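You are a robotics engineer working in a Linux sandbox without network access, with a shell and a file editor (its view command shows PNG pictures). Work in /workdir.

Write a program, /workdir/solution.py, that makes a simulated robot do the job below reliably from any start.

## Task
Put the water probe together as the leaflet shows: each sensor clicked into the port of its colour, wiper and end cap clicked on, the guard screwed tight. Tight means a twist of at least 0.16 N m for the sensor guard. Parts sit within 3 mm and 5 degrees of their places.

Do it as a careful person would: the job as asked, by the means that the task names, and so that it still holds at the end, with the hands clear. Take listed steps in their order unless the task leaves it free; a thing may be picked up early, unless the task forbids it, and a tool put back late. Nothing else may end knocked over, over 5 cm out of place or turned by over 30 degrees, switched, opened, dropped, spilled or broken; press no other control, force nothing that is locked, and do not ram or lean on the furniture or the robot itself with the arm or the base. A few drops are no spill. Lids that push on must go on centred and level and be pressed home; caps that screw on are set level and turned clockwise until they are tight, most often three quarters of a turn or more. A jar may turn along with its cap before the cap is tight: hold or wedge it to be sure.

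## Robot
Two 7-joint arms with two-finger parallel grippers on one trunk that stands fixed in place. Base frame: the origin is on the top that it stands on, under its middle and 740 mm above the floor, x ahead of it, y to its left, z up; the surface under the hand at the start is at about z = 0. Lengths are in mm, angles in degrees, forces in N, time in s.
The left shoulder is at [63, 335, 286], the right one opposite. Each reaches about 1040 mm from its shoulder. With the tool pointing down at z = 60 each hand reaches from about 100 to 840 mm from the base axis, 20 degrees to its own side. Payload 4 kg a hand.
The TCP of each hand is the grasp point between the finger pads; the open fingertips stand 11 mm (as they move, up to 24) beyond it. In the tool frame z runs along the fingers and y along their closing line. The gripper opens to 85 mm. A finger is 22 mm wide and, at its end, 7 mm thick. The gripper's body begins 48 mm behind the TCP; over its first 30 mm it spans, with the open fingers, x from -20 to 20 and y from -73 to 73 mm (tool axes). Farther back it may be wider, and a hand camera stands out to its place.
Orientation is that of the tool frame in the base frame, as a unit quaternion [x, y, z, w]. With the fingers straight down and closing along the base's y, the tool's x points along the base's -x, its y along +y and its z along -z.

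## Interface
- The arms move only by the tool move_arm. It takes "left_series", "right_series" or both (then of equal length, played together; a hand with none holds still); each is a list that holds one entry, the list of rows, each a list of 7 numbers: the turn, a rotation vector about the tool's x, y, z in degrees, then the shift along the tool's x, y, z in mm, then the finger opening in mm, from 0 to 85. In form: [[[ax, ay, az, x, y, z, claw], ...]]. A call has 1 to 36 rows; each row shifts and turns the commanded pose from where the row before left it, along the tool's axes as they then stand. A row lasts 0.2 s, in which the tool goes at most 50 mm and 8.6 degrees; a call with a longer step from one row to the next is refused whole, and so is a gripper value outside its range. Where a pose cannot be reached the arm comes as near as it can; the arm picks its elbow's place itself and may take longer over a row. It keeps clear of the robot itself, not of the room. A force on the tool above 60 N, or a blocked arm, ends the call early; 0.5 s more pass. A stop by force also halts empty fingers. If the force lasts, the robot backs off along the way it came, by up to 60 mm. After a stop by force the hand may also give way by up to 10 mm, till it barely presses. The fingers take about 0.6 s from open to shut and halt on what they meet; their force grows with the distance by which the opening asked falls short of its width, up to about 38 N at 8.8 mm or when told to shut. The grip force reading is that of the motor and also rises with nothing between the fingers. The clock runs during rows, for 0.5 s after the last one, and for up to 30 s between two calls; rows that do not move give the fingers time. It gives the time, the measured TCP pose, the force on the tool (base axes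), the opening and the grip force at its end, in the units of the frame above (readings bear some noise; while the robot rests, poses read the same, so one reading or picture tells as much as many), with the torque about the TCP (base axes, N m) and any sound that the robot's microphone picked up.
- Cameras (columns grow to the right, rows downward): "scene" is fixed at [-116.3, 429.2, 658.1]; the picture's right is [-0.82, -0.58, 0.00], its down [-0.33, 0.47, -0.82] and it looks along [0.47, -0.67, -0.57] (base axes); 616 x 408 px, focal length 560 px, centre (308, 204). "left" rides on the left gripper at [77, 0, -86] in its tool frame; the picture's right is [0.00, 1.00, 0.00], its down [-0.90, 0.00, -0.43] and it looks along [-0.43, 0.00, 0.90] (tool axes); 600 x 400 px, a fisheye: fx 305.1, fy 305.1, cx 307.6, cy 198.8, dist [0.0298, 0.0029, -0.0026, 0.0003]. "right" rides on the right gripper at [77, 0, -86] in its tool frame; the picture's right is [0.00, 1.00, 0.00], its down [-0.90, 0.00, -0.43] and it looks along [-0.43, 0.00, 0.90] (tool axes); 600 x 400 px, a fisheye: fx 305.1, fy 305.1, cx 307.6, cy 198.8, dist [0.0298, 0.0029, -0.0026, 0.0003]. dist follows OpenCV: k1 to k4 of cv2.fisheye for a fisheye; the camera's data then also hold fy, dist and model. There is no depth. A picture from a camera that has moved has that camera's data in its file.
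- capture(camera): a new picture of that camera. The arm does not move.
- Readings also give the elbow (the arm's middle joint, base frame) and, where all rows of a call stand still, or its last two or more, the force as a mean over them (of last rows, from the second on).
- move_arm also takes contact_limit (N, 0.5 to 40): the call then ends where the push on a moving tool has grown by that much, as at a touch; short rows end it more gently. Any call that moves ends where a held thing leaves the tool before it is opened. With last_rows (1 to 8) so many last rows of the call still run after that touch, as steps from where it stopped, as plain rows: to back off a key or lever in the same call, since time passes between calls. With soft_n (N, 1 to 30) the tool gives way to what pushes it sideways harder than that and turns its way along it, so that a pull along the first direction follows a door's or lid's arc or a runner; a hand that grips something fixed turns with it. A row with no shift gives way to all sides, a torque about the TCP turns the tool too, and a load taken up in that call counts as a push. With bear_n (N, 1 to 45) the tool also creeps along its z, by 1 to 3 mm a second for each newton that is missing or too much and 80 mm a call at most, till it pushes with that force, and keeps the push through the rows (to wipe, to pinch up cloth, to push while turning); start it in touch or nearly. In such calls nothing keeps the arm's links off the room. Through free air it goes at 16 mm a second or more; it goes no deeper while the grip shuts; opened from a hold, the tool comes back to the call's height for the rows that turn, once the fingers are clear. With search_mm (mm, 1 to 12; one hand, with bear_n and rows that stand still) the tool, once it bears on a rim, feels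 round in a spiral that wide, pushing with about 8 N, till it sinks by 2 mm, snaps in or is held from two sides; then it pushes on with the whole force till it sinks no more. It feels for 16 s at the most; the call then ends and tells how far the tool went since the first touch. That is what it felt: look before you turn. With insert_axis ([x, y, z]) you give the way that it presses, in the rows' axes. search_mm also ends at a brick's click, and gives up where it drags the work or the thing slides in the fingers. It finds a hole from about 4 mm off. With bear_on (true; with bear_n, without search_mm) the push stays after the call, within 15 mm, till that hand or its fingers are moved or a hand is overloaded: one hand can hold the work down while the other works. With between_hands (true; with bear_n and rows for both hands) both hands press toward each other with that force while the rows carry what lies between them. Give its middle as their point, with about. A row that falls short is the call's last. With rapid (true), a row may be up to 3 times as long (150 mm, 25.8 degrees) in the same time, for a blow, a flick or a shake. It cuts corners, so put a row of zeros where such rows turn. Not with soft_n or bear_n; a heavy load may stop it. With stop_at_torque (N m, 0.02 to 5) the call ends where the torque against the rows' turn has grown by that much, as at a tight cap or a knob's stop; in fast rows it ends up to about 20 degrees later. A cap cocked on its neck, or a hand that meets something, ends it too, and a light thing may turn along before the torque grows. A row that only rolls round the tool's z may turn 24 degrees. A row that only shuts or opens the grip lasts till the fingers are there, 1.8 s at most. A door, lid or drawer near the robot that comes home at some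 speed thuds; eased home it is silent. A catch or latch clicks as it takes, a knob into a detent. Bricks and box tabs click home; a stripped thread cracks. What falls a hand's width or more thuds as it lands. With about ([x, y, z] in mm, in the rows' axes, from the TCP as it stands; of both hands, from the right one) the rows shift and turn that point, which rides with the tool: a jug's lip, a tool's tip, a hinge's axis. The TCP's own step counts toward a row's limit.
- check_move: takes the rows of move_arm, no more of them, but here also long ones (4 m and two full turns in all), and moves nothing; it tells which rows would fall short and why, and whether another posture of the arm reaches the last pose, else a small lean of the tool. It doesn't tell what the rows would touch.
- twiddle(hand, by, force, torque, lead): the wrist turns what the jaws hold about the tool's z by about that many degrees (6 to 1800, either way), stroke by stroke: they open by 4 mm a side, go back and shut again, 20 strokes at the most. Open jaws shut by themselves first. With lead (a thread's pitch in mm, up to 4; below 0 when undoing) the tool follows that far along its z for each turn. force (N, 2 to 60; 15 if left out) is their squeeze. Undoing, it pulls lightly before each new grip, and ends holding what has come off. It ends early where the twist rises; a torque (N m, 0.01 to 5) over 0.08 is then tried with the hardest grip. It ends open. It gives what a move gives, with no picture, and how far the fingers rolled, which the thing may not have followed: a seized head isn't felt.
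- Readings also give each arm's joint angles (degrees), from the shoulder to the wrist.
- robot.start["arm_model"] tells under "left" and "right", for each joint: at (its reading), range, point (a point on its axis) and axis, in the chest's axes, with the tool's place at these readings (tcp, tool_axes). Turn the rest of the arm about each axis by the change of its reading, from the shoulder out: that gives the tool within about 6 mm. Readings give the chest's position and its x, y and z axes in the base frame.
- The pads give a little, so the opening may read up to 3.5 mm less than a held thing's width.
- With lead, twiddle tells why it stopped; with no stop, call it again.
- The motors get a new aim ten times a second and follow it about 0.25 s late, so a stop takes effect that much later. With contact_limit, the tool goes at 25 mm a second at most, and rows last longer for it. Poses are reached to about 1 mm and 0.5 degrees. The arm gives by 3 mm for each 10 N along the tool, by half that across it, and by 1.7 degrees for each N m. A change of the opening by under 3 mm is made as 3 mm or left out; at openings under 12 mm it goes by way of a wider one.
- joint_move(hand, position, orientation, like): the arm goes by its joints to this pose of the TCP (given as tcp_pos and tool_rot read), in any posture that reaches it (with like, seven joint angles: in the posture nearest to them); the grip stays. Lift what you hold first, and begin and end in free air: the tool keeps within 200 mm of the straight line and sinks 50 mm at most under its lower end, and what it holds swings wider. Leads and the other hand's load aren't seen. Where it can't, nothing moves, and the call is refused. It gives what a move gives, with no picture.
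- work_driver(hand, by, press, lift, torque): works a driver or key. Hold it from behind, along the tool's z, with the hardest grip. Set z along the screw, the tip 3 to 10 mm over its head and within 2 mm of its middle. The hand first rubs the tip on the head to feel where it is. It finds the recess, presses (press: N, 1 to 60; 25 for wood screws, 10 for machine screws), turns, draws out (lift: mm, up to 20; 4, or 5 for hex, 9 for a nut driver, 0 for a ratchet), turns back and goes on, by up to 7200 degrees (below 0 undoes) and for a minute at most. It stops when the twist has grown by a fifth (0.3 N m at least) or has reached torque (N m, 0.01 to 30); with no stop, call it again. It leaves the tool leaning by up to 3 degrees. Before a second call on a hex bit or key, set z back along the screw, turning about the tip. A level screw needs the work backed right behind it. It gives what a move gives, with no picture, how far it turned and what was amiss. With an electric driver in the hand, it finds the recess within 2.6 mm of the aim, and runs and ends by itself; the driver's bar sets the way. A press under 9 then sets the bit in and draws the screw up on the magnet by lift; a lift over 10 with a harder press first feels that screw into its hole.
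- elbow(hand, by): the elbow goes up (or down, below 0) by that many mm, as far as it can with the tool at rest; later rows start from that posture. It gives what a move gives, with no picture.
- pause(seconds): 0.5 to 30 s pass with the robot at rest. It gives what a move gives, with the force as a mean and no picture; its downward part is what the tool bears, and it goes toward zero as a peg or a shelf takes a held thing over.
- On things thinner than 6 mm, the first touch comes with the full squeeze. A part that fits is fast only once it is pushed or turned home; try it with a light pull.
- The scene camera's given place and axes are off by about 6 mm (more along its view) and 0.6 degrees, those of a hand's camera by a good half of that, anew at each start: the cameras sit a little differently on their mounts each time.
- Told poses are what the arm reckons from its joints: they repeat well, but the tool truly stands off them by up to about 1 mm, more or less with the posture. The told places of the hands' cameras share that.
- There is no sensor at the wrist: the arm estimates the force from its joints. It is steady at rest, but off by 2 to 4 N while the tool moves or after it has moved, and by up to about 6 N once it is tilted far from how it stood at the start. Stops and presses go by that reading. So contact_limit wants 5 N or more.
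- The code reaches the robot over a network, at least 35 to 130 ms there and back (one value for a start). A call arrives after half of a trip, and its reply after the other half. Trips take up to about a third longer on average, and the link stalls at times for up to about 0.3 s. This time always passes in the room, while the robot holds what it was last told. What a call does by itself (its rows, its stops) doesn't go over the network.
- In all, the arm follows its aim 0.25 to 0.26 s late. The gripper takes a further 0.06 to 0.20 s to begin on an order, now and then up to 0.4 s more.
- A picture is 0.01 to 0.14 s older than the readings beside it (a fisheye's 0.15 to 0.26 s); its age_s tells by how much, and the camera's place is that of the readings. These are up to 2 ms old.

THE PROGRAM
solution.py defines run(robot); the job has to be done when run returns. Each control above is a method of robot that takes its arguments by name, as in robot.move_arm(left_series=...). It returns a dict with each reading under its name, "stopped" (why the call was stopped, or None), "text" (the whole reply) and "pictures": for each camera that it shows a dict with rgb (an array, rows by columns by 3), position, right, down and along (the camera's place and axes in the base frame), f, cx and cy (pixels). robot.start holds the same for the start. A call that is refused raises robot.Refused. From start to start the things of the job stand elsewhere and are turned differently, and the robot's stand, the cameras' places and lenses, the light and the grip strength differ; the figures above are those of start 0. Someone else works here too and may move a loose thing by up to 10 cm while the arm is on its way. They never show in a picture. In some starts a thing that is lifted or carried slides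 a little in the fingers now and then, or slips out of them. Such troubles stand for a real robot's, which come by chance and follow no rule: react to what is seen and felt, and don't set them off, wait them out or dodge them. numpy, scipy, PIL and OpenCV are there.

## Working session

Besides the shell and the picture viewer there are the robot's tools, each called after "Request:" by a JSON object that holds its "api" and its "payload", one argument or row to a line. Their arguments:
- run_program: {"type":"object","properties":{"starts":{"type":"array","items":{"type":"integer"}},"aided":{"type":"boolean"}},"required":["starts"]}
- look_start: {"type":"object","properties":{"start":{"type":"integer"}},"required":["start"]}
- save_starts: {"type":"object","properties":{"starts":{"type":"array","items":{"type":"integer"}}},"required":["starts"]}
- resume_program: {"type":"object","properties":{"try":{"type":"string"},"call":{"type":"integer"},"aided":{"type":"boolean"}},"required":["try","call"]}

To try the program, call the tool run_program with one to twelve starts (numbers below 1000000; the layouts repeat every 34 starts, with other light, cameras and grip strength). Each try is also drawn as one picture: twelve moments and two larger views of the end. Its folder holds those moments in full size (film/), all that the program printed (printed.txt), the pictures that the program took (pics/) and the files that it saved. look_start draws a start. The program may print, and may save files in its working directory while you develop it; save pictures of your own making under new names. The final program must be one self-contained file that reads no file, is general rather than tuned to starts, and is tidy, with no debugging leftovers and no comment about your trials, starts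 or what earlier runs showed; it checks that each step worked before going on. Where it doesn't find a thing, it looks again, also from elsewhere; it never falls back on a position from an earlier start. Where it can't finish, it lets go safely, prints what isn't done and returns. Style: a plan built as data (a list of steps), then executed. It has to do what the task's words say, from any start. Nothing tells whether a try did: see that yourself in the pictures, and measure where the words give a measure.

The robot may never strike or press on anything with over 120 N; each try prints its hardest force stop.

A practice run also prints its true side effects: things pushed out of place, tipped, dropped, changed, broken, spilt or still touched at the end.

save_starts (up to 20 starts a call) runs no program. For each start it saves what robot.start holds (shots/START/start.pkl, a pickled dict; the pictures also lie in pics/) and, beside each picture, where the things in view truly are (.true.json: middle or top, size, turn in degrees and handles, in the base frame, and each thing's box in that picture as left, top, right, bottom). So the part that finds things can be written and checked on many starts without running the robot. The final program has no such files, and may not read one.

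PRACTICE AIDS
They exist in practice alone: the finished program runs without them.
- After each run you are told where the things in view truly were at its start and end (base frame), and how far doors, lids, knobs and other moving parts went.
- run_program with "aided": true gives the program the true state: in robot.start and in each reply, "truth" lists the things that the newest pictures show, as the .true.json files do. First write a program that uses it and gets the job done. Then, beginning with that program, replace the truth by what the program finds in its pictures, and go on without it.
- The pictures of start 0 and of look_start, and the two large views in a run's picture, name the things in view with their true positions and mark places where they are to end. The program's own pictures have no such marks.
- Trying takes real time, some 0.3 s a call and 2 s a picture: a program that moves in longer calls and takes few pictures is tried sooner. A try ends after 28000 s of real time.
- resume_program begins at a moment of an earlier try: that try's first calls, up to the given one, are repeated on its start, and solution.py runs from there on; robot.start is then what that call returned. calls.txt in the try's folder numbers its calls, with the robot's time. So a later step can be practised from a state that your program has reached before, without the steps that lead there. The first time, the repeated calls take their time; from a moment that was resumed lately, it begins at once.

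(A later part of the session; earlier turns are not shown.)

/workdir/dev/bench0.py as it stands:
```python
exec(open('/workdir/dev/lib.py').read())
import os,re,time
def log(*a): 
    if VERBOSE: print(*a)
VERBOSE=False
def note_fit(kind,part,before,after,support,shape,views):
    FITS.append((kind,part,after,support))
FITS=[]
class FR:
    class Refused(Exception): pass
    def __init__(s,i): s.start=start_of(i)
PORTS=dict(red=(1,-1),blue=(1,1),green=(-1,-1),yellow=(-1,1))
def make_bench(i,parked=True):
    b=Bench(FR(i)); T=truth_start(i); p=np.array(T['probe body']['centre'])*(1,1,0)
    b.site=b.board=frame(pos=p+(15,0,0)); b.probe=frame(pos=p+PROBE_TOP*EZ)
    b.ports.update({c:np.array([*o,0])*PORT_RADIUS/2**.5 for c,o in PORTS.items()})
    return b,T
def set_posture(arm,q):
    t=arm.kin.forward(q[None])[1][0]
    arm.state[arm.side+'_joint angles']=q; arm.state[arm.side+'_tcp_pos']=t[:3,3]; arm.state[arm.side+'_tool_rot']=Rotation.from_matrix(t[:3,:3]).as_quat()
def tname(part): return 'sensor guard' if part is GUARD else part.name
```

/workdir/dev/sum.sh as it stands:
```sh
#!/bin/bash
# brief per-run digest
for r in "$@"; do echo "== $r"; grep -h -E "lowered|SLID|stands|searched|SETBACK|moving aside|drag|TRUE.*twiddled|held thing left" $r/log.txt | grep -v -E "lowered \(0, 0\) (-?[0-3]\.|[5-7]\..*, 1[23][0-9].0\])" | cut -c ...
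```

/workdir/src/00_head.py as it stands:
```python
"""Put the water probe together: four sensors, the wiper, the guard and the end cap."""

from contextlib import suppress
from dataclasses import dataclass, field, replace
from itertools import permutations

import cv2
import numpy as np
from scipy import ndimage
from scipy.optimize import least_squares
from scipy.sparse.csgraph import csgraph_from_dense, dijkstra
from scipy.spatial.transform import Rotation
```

```bash
cd /workdir; dev/sum.sh runs/029*; grep -E "FAIL|Error" /tmp/g2.txt | cut -c1-250; wc -l /tmp/g2.txt; sed -n '/STEP screw/,$p' runs/029_start12/log.txt | grep -v "view " | cut -c1-150 | sed -n '12,34p'
```

```text
== runs/029_start12
 lowered (0, 0) 4.95  [-1.6  0.3] TRUE [272.0, -168.0, 130.0] tilt 1 yaw 147.0 
 SETBACK the left arm finds no free way 
 SETBACK the probe was not where it had been 
 SETBACK the probe was not where it had been 
 SETBACK the probe was not where it had been 
 SETBACK the probe was not where it had been 
 SETBACK the probe was not where it had been 
== runs/029_start19
 moving aside wiper [247.8 299.4   3.8] [0.  1.  0.1] 
 SLID [ 1.6 -0.5 -2. ] 0.64 
 guard stands at 4.11 
== runs/029_start29
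#196 367s r joint  p[244.6  -5.5 125.4] z[0.07, 0.29, -0.96] F[ 1.8 -0.8 -2.1] w0.0 g31.2 q[ -78  -32 -109  130  -67   45   26] dq 37 stopped (right
 SETBACK the right arm was stopped: stopped (right hand): the held thing left the tool; the commanded pose is now the measured one 
 SETBACK joint_move was refused: it found no way there; nothing moved 
 SETBACK joint_move was refused: it found no way there; nothing moved 
 SETBACK the guard is nowhere to be seen 
 drag 17.4 [ 30.3 -17.5   0. ] TRUE [232.0, -325.0, 56.0] tilt 180 yaw -84.0 
 dragged TRUE [244.0, -342.0, 56.0] tilt 180 yaw -91.0 
 drag 17.62 [ 0. 35.  0.] TRUE [266.0, -376.0, 56.0] tilt 180 yaw -93.0 
 dragged TRUE [266.0, -377.0, 56.0] tilt 180 yaw -93.0 
 drag -6.26 [ 17.5 -30.3   0. ] TRUE [266.0, -377.0, 56.0] tilt 180 yaw -93.0 
 dragged TRUE [266.0, -377.0, 56.0] tilt 180 yaw -93.0 
 drag -6.41 [ 17.5 -30.3   0. ] TRUE [266.0, -377.0, 56.0] tilt 180 yaw -93.0 
 dragged TRUE [266.0, -377.0, 56.0] tilt 180 yaw -93.0 
 drag -6.25 [ 17.5 -30.3   0. ] TRUE [266.0, -377.0, 56.0] tilt 180 yaw -93.0 
 dragged TRUE [266.0, -377.0, 56.0] tilt 180 yaw -93.0 
 SETBACK there is no way to grip the guard 
 drag -6.57 [ 17.5 -30.3   0. ] TRUE [266.0, -377.0, 56.0] tilt 180 yaw -93.0 
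 dragged TRUE [266.0, -377.0, 56.0] tilt 180 yaw -93.0 
 drag -5.76 [ 17.5 -30.3   0. ] TRUE [266.0, -377.0, 56.0] tilt 180 yaw -93.0 
 dragged TRUE [266.0, -377.0, 56.0] tilt 180 yaw -93.0 
 drag -5.76 [ 17.5 -30.3   0. ] TRUE [266.0, -377.0, 56.0] tilt 180 yaw -93.0 
 dragged TRUE [266.0, -377.0, 56.0] tilt 180 yaw -93.0 
 drag -5.94 [ 17.5 -30.3   0. ] TRUE [266.0, -377.0, 56.0] tilt 180 yaw -93.0 
 dragged TRUE [266.0, -377.0, 56.0] tilt 180 yaw -93.0 
 drag -5.96 [ 17.5 -30.3   0. ] TRUE [266.0, -377.0, 56.0] tilt 180 yaw -93.0 
 dragged TRUE [266.0, -377.0, 56.0] tilt 180 yaw -93.0 
 SETBACK there is no way to grip the guard 
 drag -5.84 [ 17.5 -30.3   0. ] TRUE [266.0, -377.0, 56.0] tilt 180 yaw -93.0 
 dragged TRUE [266.0, -377.0, 56.0] tilt 180 yaw -93.0 
 drag -5.86 [ 17.5 -30.3   0. ] TRUE [266.0, -377.0, 56.0] tilt 180 yaw -93.0 
 dragged TRUE [266.0, -377.0, 56.0] tilt 180 yaw -93.0 
 drag -6.24 [ 17.5 -30.3   0. ] TRUE [266.0, -377.0, 56.0] tilt 180 yaw -93.0 
 dragged TRUE [266.0, -377.0, 56.0] tilt 180 yaw -93.0 
 drag -5.98 [ 17.5 -30.3   0. ] TRUE [266.0, -377.0, 56.0] tilt 180 yaw -93.0 
 dragged TRUE [266.0, -377.0, 56.0] tilt 180 yaw -93.0 
 drag -6.09 [ 17.5 -30.3   0. ] TRUE [266.0, -377.0, 56.0] tilt 180 yaw -93.0 
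 dragged TRUE [266.0, -377.0, 56.0] tilt 180 yaw -93.0 
 SETBACK there is no way to grip the guard 
== runs/029_start3
 guard stands at 12.49 
 neck searched 10.3 TRUE [267.0, -168.0, 129.0] tilt 4 yaw -84.0 
 guard stands at 6.36 
== runs/029_start5
 moving aside wiper [247.8 498.6   3.8] [0.  1.  0.1] 
 guard stands at 11.46 
 neck searched 10.26 TRUE [275.0, 228.0, 129.0] tilt 4 yaw 71.0 
 guard stands at 6.16 
== runs/029_start6
 SLID [-1.8 -0.3  5.1] 4.43 
 guard stands at 12.88 
 neck searched 5.2 TRUE [273.0, 30.0, 124.0] tilt 0 yaw -44.0 
 guard stands at 4.95 
drop 2 [222. 180.] 736s red drag>mvwip>mvred>l71 blu mvblu>l137 gre drag>r175h36 yel drag>drag>drag>drag>drag>FAIL[c[244.7 256.6  13.9] 13.9]
drop 8 [272. 230.] 98s red FAIL(no hand can get there)[c[178.3 339.2   5.9] 92.1] blu drag>r170n gre l112 yel drag>mvgua>drag>mvyel>l127
12 /tmp/g2.txt
>> fit70 rest guard s=0.60 c[ 207.3 -332.9   36.5] tilt 91.1 head -164.1 foot moved [-0.2 -0.  -0.1] err [ 0.3  1.1 -0.5] T90/180 v[52, 53]
>> ribs [8.6 2.2] [cpu 81]
>> grip cost 155.51 [cpu 97]
>> grip left 10 82 lean 80.0 -0.98 [ 7.  -0.   9.2] [cpu 97]
  #232 453s l move_  p[200.8 368.6 399.8] z[0.0, -0.01, -1.0] F[-0.7  0.8 -0.3] w85.1 g0.0 q[-15 -23   0 106   0  97 -14]   
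  #233 455s r joint  p[ 293.9 -488.   255.4] z[-0.11, 0.11, -0.99] F[-0.1 -0.4 -1.4] w84.8 g0.1 q[ -96   34  -91  109 -152  -80   26] dq 1  
  #234 458s r joint  p[ 199.7 -600.5  399.8] z[0.0, -0.0, -1.0] F[-0.1  0.6 -0.7] w84.8 g0.1 q[-135   25 -105   90 -156  -96   32] dq 1  
  #235 461s l joint  p[260.3 247.4 258. ] z[-0.32, 0.31, -0.89] F[0.  3.5 0.3] w85.1 g0.0 q[ 22  12 -11 110   7  85 -29] dq 0  
  #236 463s l joint  p[ 295.1 -144.5  222.4] z[-0.22, -0.15, -0.96] F[-1.2  3.3 -0.2] w85.1 g0.0 q[ 42  36 -23  78  -2  68 -32] dq 1  
>> fit71 probe  s=0.48 c[ 273.3 -169.5   83. ] tilt 0.0 head -1.2 foot moved [-0.1 -1.8  0. ] err [ 1.3  0.5 -0.5] T0/-91 v[54]
  #238 464s l move_  p[ 295.3 -144.1  222.5] z[-0.21, -0.15, -0.97] F[-1.2  3.3 -0.2] w82.0 g0.1 q[ 42  36 -23  78  -2  68 -32]   
  #239 468s l joint  p[ 232.5 -231.8  224.2] z[0.11, -0.26, -0.96] F[-0.6  3.5 -0.5] w82.0 g0.0 q[ 82  31  13  84  -7  50 -79] dq 1  
  #240 470s l joint  p[ 218.4 -303.6   93.2] z[0.29, -0.33, -0.9] F[-1.1  1.9 -0.9] w82.0 g0.1 q[ 96  47  24  87  -6  26 -96] dq 0  
>> fit72 rest guard s=0.59 c[ 206.7 -333.3   36.5] tilt 91.1 head -164.0 foot moved [-0.6 -0.3 -0. ] err [-0.3  0.7 -0.5] T90/180 v[55]
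  #242 472s l move_ {'contact_limit': 6} p[ 227.3 -315.    64. ] z[0.29, -0.33, -0.9] F[-0.5  1.9 -1. ] w82.0 g0.0 q[ 95  51  22  85  -7  24 -96]   
>> fit73 rest guard s=0.65 c[ 206.7 -333.1   36.4] tilt 91.4 head -164.2 foot moved [ 0.   0.  -0.1] err [-0.3  0.9 -0.6] T90/180 v[56]
  #244 474s l move_ {'contact_limit': 6} p[ 234.1 -322.    44.3] z[0.3, -0.33, -0.89] F[-0.4  0.7 -1. ] w82.0 g0.1 q[ 94  54  22  83  -7  23 -96]   
  #245 476s l move_  p[ 234.1 -321.6   44. ] z[0.3, -0.33, -0.89] F[-0.4  1.5 -0.8] w58.0 g44.7 q[ 94  54  23  84  -7  23 -96]   
  #246 477s l move_  p[ 234.8 -322.1   89.7] z[0.3, -0.33, -0.89] F[-2.3  2.4 -1.3] w58.0 g44.7 q[ 94  49  24  82  -6  28 -95]   
  #247 480s l joint  p[ 376.1 -222.1  271. ] z[0.44, -0.06, -0.9] F[-0.9  1.  -1. ] w58.0 g45.2 q[ 81  38  19  66  12  64 -52] dq 1  
  #248 485s l joint  p[ 359.7 -136.1  205.5] z[0.83, 0.18, -0.53] F[-1.6  1.9 -0.9] w58.0 g45.0 q[86 45  1 89 61 73 -8] dq 0  
  #249 487s l joint  p[ 265.9 -168.4  203.8] z[0.98, -0.12, -0.17] F[-2.   3.4 -1.6] w58.0 g44.8 q[ 97  53  -8 101  84  88  25] dq 0  
  #250 488s l joint  p[ 265.8 -168.2  189.9] z[0.98, -0.12, -0.17] F[-3.   2.1 -1.3] w58.0 g44.5 q[ 97  55  -7 101  85  88  23] dq 1  
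```

```bash
cd /workdir; sed -n '/STEP screw/,$p' runs/029_start29/log.txt | grep -v "view " | awk '/>> grip (l|r)/{n=22} n>0{print; n--}' | cut -c1-165 | grep -v "fit.*probe" | head -46;  grep "twiddled" runs/029_start{5,3}/log.txt | cut -c20-200 | sed 's/the twist at the wrist rose to the torque asked for/TQ/'
```

```text
>> grip left 85 82 lean 100.0 -0.98 [4.  0.  9.2] [cpu 110]
  #262 503s l move_  p[200.3 369.1 399.8] z[-0.0, -0.0, -1.0] F[ 0.7 -0.7 -1.7] w85.1 g0.0 q[-15 -23   0 106   0  97 -14]   
  #263 506s r joint  p[ 199.6 -599.9  399.7] z[0.0, -0.0, -1.0] F[ 1.6 -0.1 -1.7] w85.1 g0.1 q[  12   30  119   92  154 -102  104] dq 3  
  #264 509s l joint  p[261.  246.7 257.2] z[-0.32, 0.32, -0.89] F[ 0.1  1.1 -0.1] w85.1 g0.2 q[ 22  12 -10 110   8  85 -30] dq 0  
  #265 512s l joint  p[ 292.8 -147.   222.9] z[-0.22, -0.15, -0.96] F[-0.4  0.3 -2.3] w85.1 g0.0 q[ 42  36 -23  77  -2  68 -32] dq 1  
  #267 513s l move_  p[ 293.1 -146.6  223. ] z[-0.22, -0.15, -0.96] F[-0.6  0.3 -2. ] w82.6 g0.1 q[ 42  36 -23  77  -2  68 -32]   
  #268 516s l joint  p[ 253.3 -213.3  214.7] z[-0.18, -0.12, -0.98] F[-0.5  0.9 -0.4] w82.6 g0.1 q[ 36  55 -68  67  39  78 -86] dq 4  
  #269 518s l joint  p[ 197.5 -286.4  149.4] z[-0.34, -0.14, -0.93] F[ 0.1  0.4 -1.3] w82.6 g0.1 q[ 43  74 -84  58  55  82 -90] dq 3  
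  #270 520s l joint  p[ 165.9 -329.8  137.3] z[-0.37, -0.11, -0.92] F[ 0.1  0.9 -1. ] w82.6 g0.1 q[  54   87 -114   46   85   99 -121] dq 7  
>> SETBACK joint_move was refused: it found no way there; nothing moved [cpu 111]
  #271 522s l move_  p[ 166.4 -329.6  137.2] z[-0.36, -0.12, -0.92] F[ 0.   0.9 -1.1] w85.1 g0.1 q[  54   87 -114   46   85   99 -121]   
  #272 523s l move_  p[ 166.3 -329.4  187.4] z[-0.36, -0.12, -0.92] F[-0.1  1.1 -0.5] w85.1 g0.0 q[  56   82 -115   41   83  102 -120]   
>> STEP screw the guard tight [cpu 111]
  #273 526s l joint  p[ 201.8 -295.5  116.1] z[-0.49, -0.13, -0.86] F[-1.3 -1.  -1. ] w85.1 g0.0 q[  44   90 -112   51   75   95 -114] dq 2  
  #274 528s l joint  p[299.4 -24.8 239.1] z[-0.17, 0.23, -0.96] F[-0.1  1.1 -1.4] w85.1 g0.1 q[  23   49  -69   77   36   97 -131] dq 1  
  #275 531s l joint  p[217.7 220.3 331.1] z[-0.47, 0.11, -0.87] F[ 0.5  0.1 -0.6] w85.1 g0.0 q[   0    7  -28  103   -4   99 -148] dq 2  
  #276 533s l joint  p[200.2 369.1 400.1] z[-0.0, 0.0, -1.0] F[ 0.4  0.6 -2.1] w85.1 g0.0 q[ -33  -24   -8  106   -3   97 -125] dq 0  
  #277 537s r joint  p[ 289.8 -313.8  208.4] z[-0.15, -0.01, -0.99] F[-0.2 -0.8 -1.3] w85.1 g0.0 q[ 72  42 110 125 147 -80 115] dq 4  
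  #279 539s r joint  p[ 253.3 -456.7  208.1] z[-0.01, -0.15, -0.99] F[ 0.3  0.7 -1.3] w85.1 g0.0 q[ 50  47 126 134 143 -72 123] dq 4  
  #281 543s r joint  p[290.9 -53.5 208.5] z[-0.15, -0.01, -0.99] F[ 2.1 -1.3 -3.1] w85.1 g0.1 q[ 98  44  90 107 136 -87  65] dq 2  
  #283 546s r joint  p[267.1 131.8 210.2] z[0.0, -0.04, -1.0] F[-0.7 -0.4 -2.7] w85.1 g0.0 q[100  44  65  81 142 -81  55] dq 1  
>> grip left 85 82 lean 100.0 -0.98 [4.  0.  9.2] [cpu 132]
  #292 581s r joint  p[ 310.8 -553.1  193.3] z[0.03, -0.63, -0.78] F[ 1.5  0.8 -0.7] w85.1 g0.1 q[ 54  54 107 139 129 -34 -35] dq 1  
  #293 583s r joint  p[ 361.5 -608.9  231.5] z[0.17, -0.82, -0.55] F[ 2.   1.4 -2.3] w85.1 g0.0 q[ 52  48  93 140  92  -5 -24] dq 3  
  #294 586s r joint  p[ 275.6 -626.9  246.6] z[-0.12, -0.9, -0.42] F[ 1.3  0.8 -1.2] w85.1 g0.0 q[ 49  49  84 142  58  16 -16] dq 1  
  #295 588s r joint  p[ 209.5 -653.   378.6] z[-0.36, -0.69, -0.63] F[ 1.4  2.5 -2.1] w85.1 g0.1 q[ 57  27 110 117  27  54 -17] dq 1  
  #296 591s r joint  p[ 200.  -600.1  399.5] z[0.0, -0.0, -1.0] F[ 1.3 -1.  -4.4] w85.1 g0.0 q[ 57   5 129  92  -4  91 -18] dq 8  
  #297 595s l joint  p[ 261.9 -139.1  222.5] z[0.02, -0.26, -0.96] F[-0.4 -0.4 -0.8] w85.1 g0.0 q[  28   33  -55   96   30   52 -123] dq 1  
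  #299 596s l move_  p[ 262.1 -138.8  222.6] z[0.02, -0.26, -0.96] F[-0.5 -0.4 -0.7] w82.6 g0.1 q[  28   33  -55   96   30   52 -123]   
  #300 599s l joint  p[ 198.9 -258.2  160. ] z[0.01, -0.4, -0.91] F[-0.1  0.4 -1.3] w82.6 g0.1 q[  50   40  -38   93   34   34 -126] dq 3  
  #301 600s l joint  p[ 182.8 -288.5   94.6] z[0.0, -0.44, -0.9] F[-0.8 -0.7 -1. ] w82.6 g0.1 q[  58   46  -30   93   39   23 -129] dq 3  
>> fit118 rest guard s=0.58 c[ 220.1 -300.5   37.1] tilt 90.2 head -156.6 foot moved [-1.4  0.   0. ] err [-1.9  0.5  0.1] T90/115 v[73]
  #303 602s l move_ {'contact_limit': 6} p[ 183.1 -302.6   66.2] z[0.0, -0.44, -0.9] F[-0.3  0.4 -0.6] w82.6 g0.0 q[  60   50  -27   91   40   21 -130]   
>> fit119 rest guard s=0.55 c[ 220.5 -300.5   37.1] tilt 90.3 head -156.5 foot moved [0.3 0.1 0. ] err [-1.5  0.5  0.1] T90/115 v[74]
  #305 604s l move_ {'contact_limit': 6} p[ 182.3 -312.9   45.1] z[0.0, -0.44, -0.9] F[ 0.1 -0.1 -0.5] w82.6 g0.0 q[  62   52  -25   90   40   20 -130]   
  #306 606s l move_  p[ 182.2 -312.9   46. ] z[0.0, -0.44, -0.9] F[ 0.3  0.3 -0.7] w57.6 g38.3 q[  62   52  -25   90   40   20 -130]   
  #307 607s l move_  p[ 182.2 -313.    90.8] z[0.0, -0.44, -0.9] F[-0.1 -0.6 -2.6] w57.6 g39.2 q[  60   49  -29   88   37   25 -127]   
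  #308 610s l joint  p[ 200.7 -282.9  265. ] z[-0.14, -0.62, -0.77] F[-1.5 -0.6 -2.5] w57.6 g38.3 q[  40   33  -41   93    1   27 -100] dq 2  
  #309 613s l joint  p[ 173.3 -249.8  232. ] z[-0.31, -0.62, -0.72] F[-0.5 -0.2 -1.1] w57.6 g38.3 q[ 42  32 -28 101 -44  30 -60] dq 0  
  #310 616s l joint  p[ 218.6 -252.4  238.5] z[-0.24, -0.78, -0.58] F[-1.7 -0.9 -3. ] w57.6 g38.4 q[ 44  30 -17 109 -87  32 -21] dq 1  
  #311 618s l joint  p[ 237.6 -222.   271.8] z[-0.26, -0.91, -0.33] F[-2.4 -1.  -3.1] w57.6 g38.6 q[  39   32   -9  119 -106   54   -7] dq 1  
>> SETBACK joint_move was refused: it found no way there; nothing moved [cpu 134]
.txt:>> twiddled None 360.0 TRUE [277.0, 229.0, 122.0] tilt 0 yaw 23.0 TRUE [277.0, 229.0, 46.0] tilt 0 yaw -100.0 [cpu 112]
.txt:>> twiddled None 360.0 TRUE [277.0, 229.0, 120.0] tilt 0 yaw 22.0 TRUE [277.0, 229.0, 46.0] tilt 0 yaw -100.0 [cpu 112]
.txt:>> twiddled TQ 302.0 TRUE [277.0, 230.0, 118.0] tilt 0 yaw 55.0 TRUE [277.0, 230.0, 46.0] tilt 0 yaw -103.0 [cpu 112]
.txt:>> twiddled TQ 2.0 TRUE [277.0, 230.0, 118.0] tilt 0 yaw 56.0 TRUE [277.0, 230.0, 46.0] tilt 0 yaw -102.0 [cpu 113]
.txt:>> twiddled None 360.0 TRUE [267.0, -169.0, 122.0] tilt 0 yaw -132.0 TRUE [267.0, -169.0, 46.0] tilt 0 yaw -93.0 [cpu 91]
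.txt:>> twiddled None 360.0 TRUE [267.0, -169.0, 120.0] tilt 0 yaw -132.0 TRUE [267.0, -169.0, 46.0] tilt 0 yaw -93.0 [cpu 91]
.txt:>> twiddled TQ 292.0 TRUE [267.0, -170.0, 118.0] tilt 0 yaw -92.0 TRUE [267.0, -170.0, 46.0] tilt 0 yaw -91.0 [cpu 91]
.txt:>> twiddled TQ 2.0 TRUE [267.0, -171.0, 118.0] tilt 0 yaw -98.0 TRUE [267.0, -171.0, 46.0] tilt 0 yaw -96.0 [cpu 91]
```

```bash
pkill -f g2.py; cd /workdir; wc -l src/*; cat dev/build.sh; ls runs | tail -20
```

```text
   13 src/00_head.py
   78 src/10_geometry.py
   93 src/15_parts.py
  100 src/20_kinematics.py
   74 src/30_solids.py
  260 src/40_arm.py
  133 src/50_view.py
  112 src/53_fit.py
  142 src/55_find.py
  144 src/70_grasp.py
  237 src/75_bench.py
  404 src/80_steps.py
   41 src/90_run.py
 1831 total
#!/bin/bash
cd /workdir; cat src/00_head.py dev/trace.py src/[1-9]*.py > solution.py; python -m pyflakes solution.py 2>/dev/null; python -c "import ast;ast.parse(open('solution.py').read())"
027_start2
027_start3
027_start4
027_start5
027_start6
027_start7
027_start8
027_start9
028_start0
028_start12
028_start13
028_start5
028_start6
028_start9
029_start12
029_start19
029_start29
029_start3
029_start5
029_start6
```

```bash
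cd /workdir; cat src/00_head* src/10_geometry* src/15_parts* src/20_kinematics*
```

```text
"""Put the water probe together: four sensors, the wiper, the guard and the end cap."""

from contextlib import suppress
from dataclasses import dataclass, field, replace
from itertools import permutations

import cv2
import numpy as np
from scipy import ndimage
from scipy.optimize import least_squares
from scipy.sparse.csgraph import csgraph_from_dense, dijkstra
from scipy.spatial.transform import Rotation

# ---------------------------------------------------------------- geometry

EX, EY, EZ = np.eye(3)
DOWN = np.diag([-1.0, 1.0, -1.0])


def unit(v):
    v = np.asarray(v, float)
    return v / np.linalg.norm(v, axis=-1, keepdims=True)


def wrap(degrees):
    return (degrees + 180.0) % 360.0 - 180.0


def angle_between(a, b):
    return float(np.degrees(np.arccos(np.clip(unit(a) @ unit(b), -1, 1))))


def turn(axis, degrees):
    """Rotation matrices about one axis, for one angle or an array of angles."""
    x, y, z = unit(axis)
    k = np.array([[0, -z, y], [z, 0, -x], [-y, x, 0]])
    a = np.radians(degrees)[..., None, None]
    return np.eye(3) + np.sin(a) * k + (1 - np.cos(a)) * (k @ k)


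def frame(rot=np.eye(3), pos=(0, 0, 0)):
    t = np.eye(4)
    t[:3, :3], t[:3, 3] = rot, pos
    return t


def shifted(t, shift):
    return frame(t[:3, :3], t[:3, 3] + shift)


def nudge(six):
    """The frame of a shift (mm) and a rotation vector (degrees)."""
    return frame(Rotation.from_rotvec(six[3:], degrees=True).as_matrix(), six[:3])


def carry(t, points):
    return np.asarray(points, float) @ t[:3, :3].T + t[:3, 3]


def axis_frame(foot, axis):
    """A frame at foot with z along axis and y level."""
    z = unit(axis)
    y = unit(np.cross(EZ, z)) if abs(z[2]) < 0.9 else unit(np.cross(z, EX))
    return frame(np.array([np.cross(y, z), y, z]).T, foot)


def between(a, b, share):
    """The frame part of the way from a to b."""
    spin = Rotation.from_matrix(a[:3, :3].T @ b[:3, :3]).as_rotvec()
    return frame(a[:3, :3] @ Rotation.from_rotvec(spin * share).as_matrix(),
                 a[:3, 3] + share * (b[:3, 3] - a[:3, 3]))


def inverse(t):
    return frame(t[:3, :3].T, -t[:3, :3].T @ t[:3, 3])


def upright(place):
    return place[2, 2] > 0.9


def swing(a, b):
    """The least rotation that takes direction a to direction b."""
    return Rotation.align_vectors([b], [a])[0].as_matrix()


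def cone(tilt, headings):
    """Directions that lean by tilt from straight down."""
    return turn(EZ, np.array(headings, float)) @ turn(EY, -tilt) @ -EZ


# ---------------------------------------------------------------- the kit

PLUG = 12.0     # the length of a plug


@dataclass(frozen=True)
class Part:
    """A turned part. Heights run along its axis from the foot, the end that goes on first."""

    name: str
    profile: tuple      # (from height, to height, radius, colour) for each section
    seat: float         # the height of its foot over the probe's top when it is home
    holds: tuple = field(compare=False)     # the heights at which the fingers may take it, the best first
    port: str = "centre"

    @property
    def length(self):
        return self.profile[-1][1]

    @property
    def hold(self):
        return self.holds[0]

    @property
    def width(self):
        return 2 * next(radius for _, high, radius, _ in self.profile if high > self.hold)

    @property
    def plug(self):
        """How deep it sinks into a socket."""
        return PLUG * (self.profile[0][3] == "gold")

    def solids(self, place, bars=True):
        solids = Solids()
        for low, high, radius, colour in self.profile:
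            if bars or colour != "bars":
                solids.add_rod(*carry(place, [low * EZ, high * EZ]), radius, colour)
        return solids

    def balls(self, place):
        """Balls that fill the part."""
        balls = []
        for low, high, radius, _ in self.profile:
            size = min(radius, (high - low) / 2, 8)
            ring = turn(EZ, np.arange(0, 360, 30.0)) @ EX * (radius - size) if radius > size + 1 else np.zeros((1, 3))
            for z in np.linspace(low + size, high - size, int((high - low) / size / 1.5) + 1):
                balls += [(*point, size) for point in carry(place, ring + z * EZ)]
        return np.array(balls)

    def resting(self, place, ground):
        """The frame near place at which the part rests on the ground."""
        def heights(points):
            eye = place[:3, 3] + 1e5 * EZ
            return eye[2] - ground.hit(eye, unit(points - eye))[0]

        middle = carry(place, self.length / 2 * EZ)
        if upright(place):
            return frame(pos=(*middle[:2], heights(middle[None])[0] - self.plug))
        belly = np.vstack([radius * turn(EZ, np.arange(-32, 33, 8.0)) @ EX + (z - self.length / 2) * EZ
                           for low, high, radius, _ in self.profile for z in np.linspace(low, high, 12)])
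        pitches = np.arange(-14, 14.1, 0.5)
        rots = axis_frame(middle, place[:3, 2])[:3, :3] @ turn(EY, pitches)
        points = belly @ rots.transpose(0, 2, 1) + middle
        lifts = (heights(points) - points[..., 2]).max(axis=1)
        best = np.argmin(lifts + 0.12 * np.abs(pitches))
        return frame(rots[best], middle + lifts[best] * EZ - self.length / 2 * rots[best][:, 2])


def sensor(colour, *head):
    profile = ((0, PLUG, 3.4, "gold"), (PLUG, 22, 5.9, "steel"), (22, 60, 5.9, colour), *head)
    return Part(f"{colour} sensor", profile, seat=-PLUG, holds=(50, 36, 22), port=colour)


RED = sensor("red", (60, 66, 5.3, "black"))
BLUE = sensor("blue")
GREEN = sensor("green", (60, 68, 3.1, "steel"))
YELLOW = sensor("yellow", (60, 65.5, 5.3, "black"), (65.5, 67, 4.2, "steel"))
SENSORS = (RED, BLUE, GREEN, YELLOW)
WIPER = Part("wiper", ((0, PLUG, 3.4, "gold"), (PLUG, 20, 4.8, "steel"), (20, 70.5, 3.2, "steel"),
                       (70.5, 75, 10.6, "black"), (75, 84, 10.8, "white")), seat=-PLUG, holds=(77, 56, 36))
GUARD = Part("guard", ((0, 20, 29, "black"), (20, 74, 28, "bars"), (74, 96, 29, "black")), seat=-13, holds=(85, 10))
CAP = Part("end cap", ((0, 7, 25.5, "orange"), (7, 18, 29, "orange")), seat=76, holds=(13.5,))
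PARTS = (*SENSORS, WIPER, GUARD, CAP)

BOARD_HALF = (100.0, 240.0)
BOARD_TOP = 8.0
PROBE_TOP = 83.2
PORT_RADIUS = 17.9
THREAD_START = 6.0      # how far the guard stands above its seat before it is turned
NECK = 13.0             # the same where it stands on the rim of the probe's neck
PITCH = 2.0


# ---------------------------------------------------------------- the robot's shape

CAMERA = frame(np.array([[0, 1, 0], [-0.9026, 0, -0.4305], [-0.4305, 0, 0.9026]]).T, (77, 0, -86))
PAD_WIDTH = 22.0


def fingertip(opening):
    """How far the fingertips stand beyond the TCP."""
    return 24.0 - 57.0 + np.sqrt(57.0 ** 2 - ((opening - 12.0) / 2) ** 2)


def hand_balls(opening):
    """Balls (x, y, z, radius in the tool frame) that fill the hand, the fingers first."""
    h, t = opening / 2, fingertip(opening)
    finger = [(x, h + 3.5, t - z, 3.5) for x in (-7.5, 0, 7.5) for z in (3.5, 10, 17, 24, 31)]
    finger += [(x, h + y, t - 0.5, 0.5) for x in (-10.5, 10.5) for y in (0.5, 6.5)]
    finger += [(x, h + 8, t - z, 5) for x in (-4, 4) for z in (12, 20, 28)]
    outer = np.array([56 + opening / 8, -62 - opening / 4.5])
    for x in (-6, 6):
        finger += [(x, h + 9, t - 40, 9), (x, h + 23, t - 47, 11), (x, *outer, 13),
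                   (x, *(outer + (h + 23, t - 47)) / 2, 13), (x, h / 2 + 11, t / 2 - 52, 13)]
    finger = np.array(finger)
    body = [(0, y, -67, 21) for y in (-24, -8, 8, 24)] + [(0, y, -90, 26) for y in (-20, 20)]
    body += [(0, 0, z, 43) for z in (-120, -150, -185, -220, -255)]
    body += [(-42, y, z, 19) for y in (-8, 8) for z in (-90, -108)]
    body += [(84, 0, -95, 22), (55, 0, -112, 12)] + [(63, y, -151, 23) for y in (-27, 0, 27)]
    return np.vstack([finger, finger * (1, -1, 1, 1), body])


class Kinematics:
    """Forward and inverse kinematics of one arm, whose axes at zero are upright and level in turn."""

    def __init__(self, model, chest):
        self.limits = np.array(model["range"], float)
        self.points = np.array(model["point"], float) + chest
        self.axes = unit(model["axis"])
        self.tcp = np.array(model["tcp"], float) + chest
        self.tool = np.array(model["tool_axes"], float).T
        points, tools, axes = self.forward(-np.array([model["at"]], float))
        self.points, self.axes = points[0], np.round(axes[0])
        self.tcp, self.tool = tools[0, :3, 3], np.round(tools[0, :3, :3])
        self.signs = self.axes.sum(axis=1)
        self.shoulder = np.array([*self.points[0, :2], self.points[1, 2]])

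    def forward(self, q):
        """Joint points, tool frames and joint axes for an array of postures."""
        rot = np.tile(np.eye(3), (len(q), 1, 1))
        shift = np.zeros((len(q), 3))
        points, axes = [], []
        for i in range(7):
            points.append(rot @ self.points[i] + shift)
            axes.append(rot @ self.axes[i])
            rot = rot @ turn(self.axes[i], q[:, i])
            shift = points[-1] - rot @ self.points[i]
        tools = np.tile(np.eye(4), (len(q), 1, 1))
        tools[:, :3, :3], tools[:, :3, 3] = rot @ self.tool, rot @ self.tcp + shift
        return np.stack(points, 1), tools, np.stack(axes, 1)

    def inverse(self, tool, twists):
        """Postures for a tool frame: four for each angle of joint 3, NaN where there is none."""
        p, rot = self.points, tool[:3, :3]
        upper, fore = p[3, 2] - p[1, 2], p[5, 2] - p[3, 2]
        out, back = p[2, 1] - p[0, 1], p[5, 1] - p[2, 1]
        w = tool[:3, 3] - rot[:, 2] * (self.tcp[2] - p[5, 2]) - self.shoulder
        t3 = np.radians(twists * self.signs[2])
        a, b = 2 * upper * fore, 2 * out * fore * np.sin(t3)
        c = w @ w - upper ** 2 - fore ** 2 - out ** 2 - back ** 2 - 2 * out * back * np.cos(t3)
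        result = []
        with np.errstate(invalid="ignore"):
            t4 = np.arctan2(b, a) + np.arccos(c / np.hypot(a, b))
            vx = fore * np.sin(t4) * np.cos(t3) - back * np.sin(t3)
            vy = fore * np.sin(t4) * np.sin(t3) + back * np.cos(t3) + out
            vz = upper + fore * np.cos(t4)
            for side in (1, -1):
                ux = side * np.sqrt(w[0] ** 2 + w[1] ** 2 - vy ** 2)
                t1 = np.arctan2(w[1], w[0]) - np.arctan2(vy, ux)
                t2 = np.arctan2(ux, w[2]) - np.arctan2(vx, vz)
                arm = np.degrees([t1, t2, t3, t4])
                m = turn(EZ, arm[0]) @ turn(EY, arm[1]) @ turn(EZ, arm[2]) @ turn(EY, arm[3])
                m = m.transpose(0, 2, 1) @ rot @ self.tool.T
                for flip in (1, -1):
                    wrist = np.degrees([np.arctan2(flip * m[:, 1, 2], flip * m[:, 0, 2]),
                                        flip * np.arccos(np.clip(m[:, 2, 2], -1, 1)),
                                        np.arctan2(flip * m[:, 2, 1], -flip * m[:, 2, 0])])
                    result.append(wrap(np.vstack([arm, wrist]).T * self.signs))
        return np.vstack(result)

    def margin(self, q):
        """Degrees left to the nearest joint limit (the elbow's count three times, as it sets the reach)."""
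        left = np.minimum(q - self.limits[:, 0], self.limits[:, 1] - q) * (1, 1, 1, 3, 1, 1, 1)
        return np.nan_to_num(left.min(axis=-1), nan=-99)

    def link_balls(self, points):
        """Balls along the upper arm and the forearm, for an array of joint points."""
        share = np.linspace(0, 1, 8)[None, 1:, None]
        upper = points[:, 1:2] + share * (points[:, 3:4] - points[:, 1:2])
        fore = points[:, 3:4] + share * (points[:, 5:6] - points[:, 3:4])
        return np.concatenate([upper, fore], 1), np.array([52.0] * 5 + [58, 64, 56, 52, 48, 46, 46, 48, 52])
```

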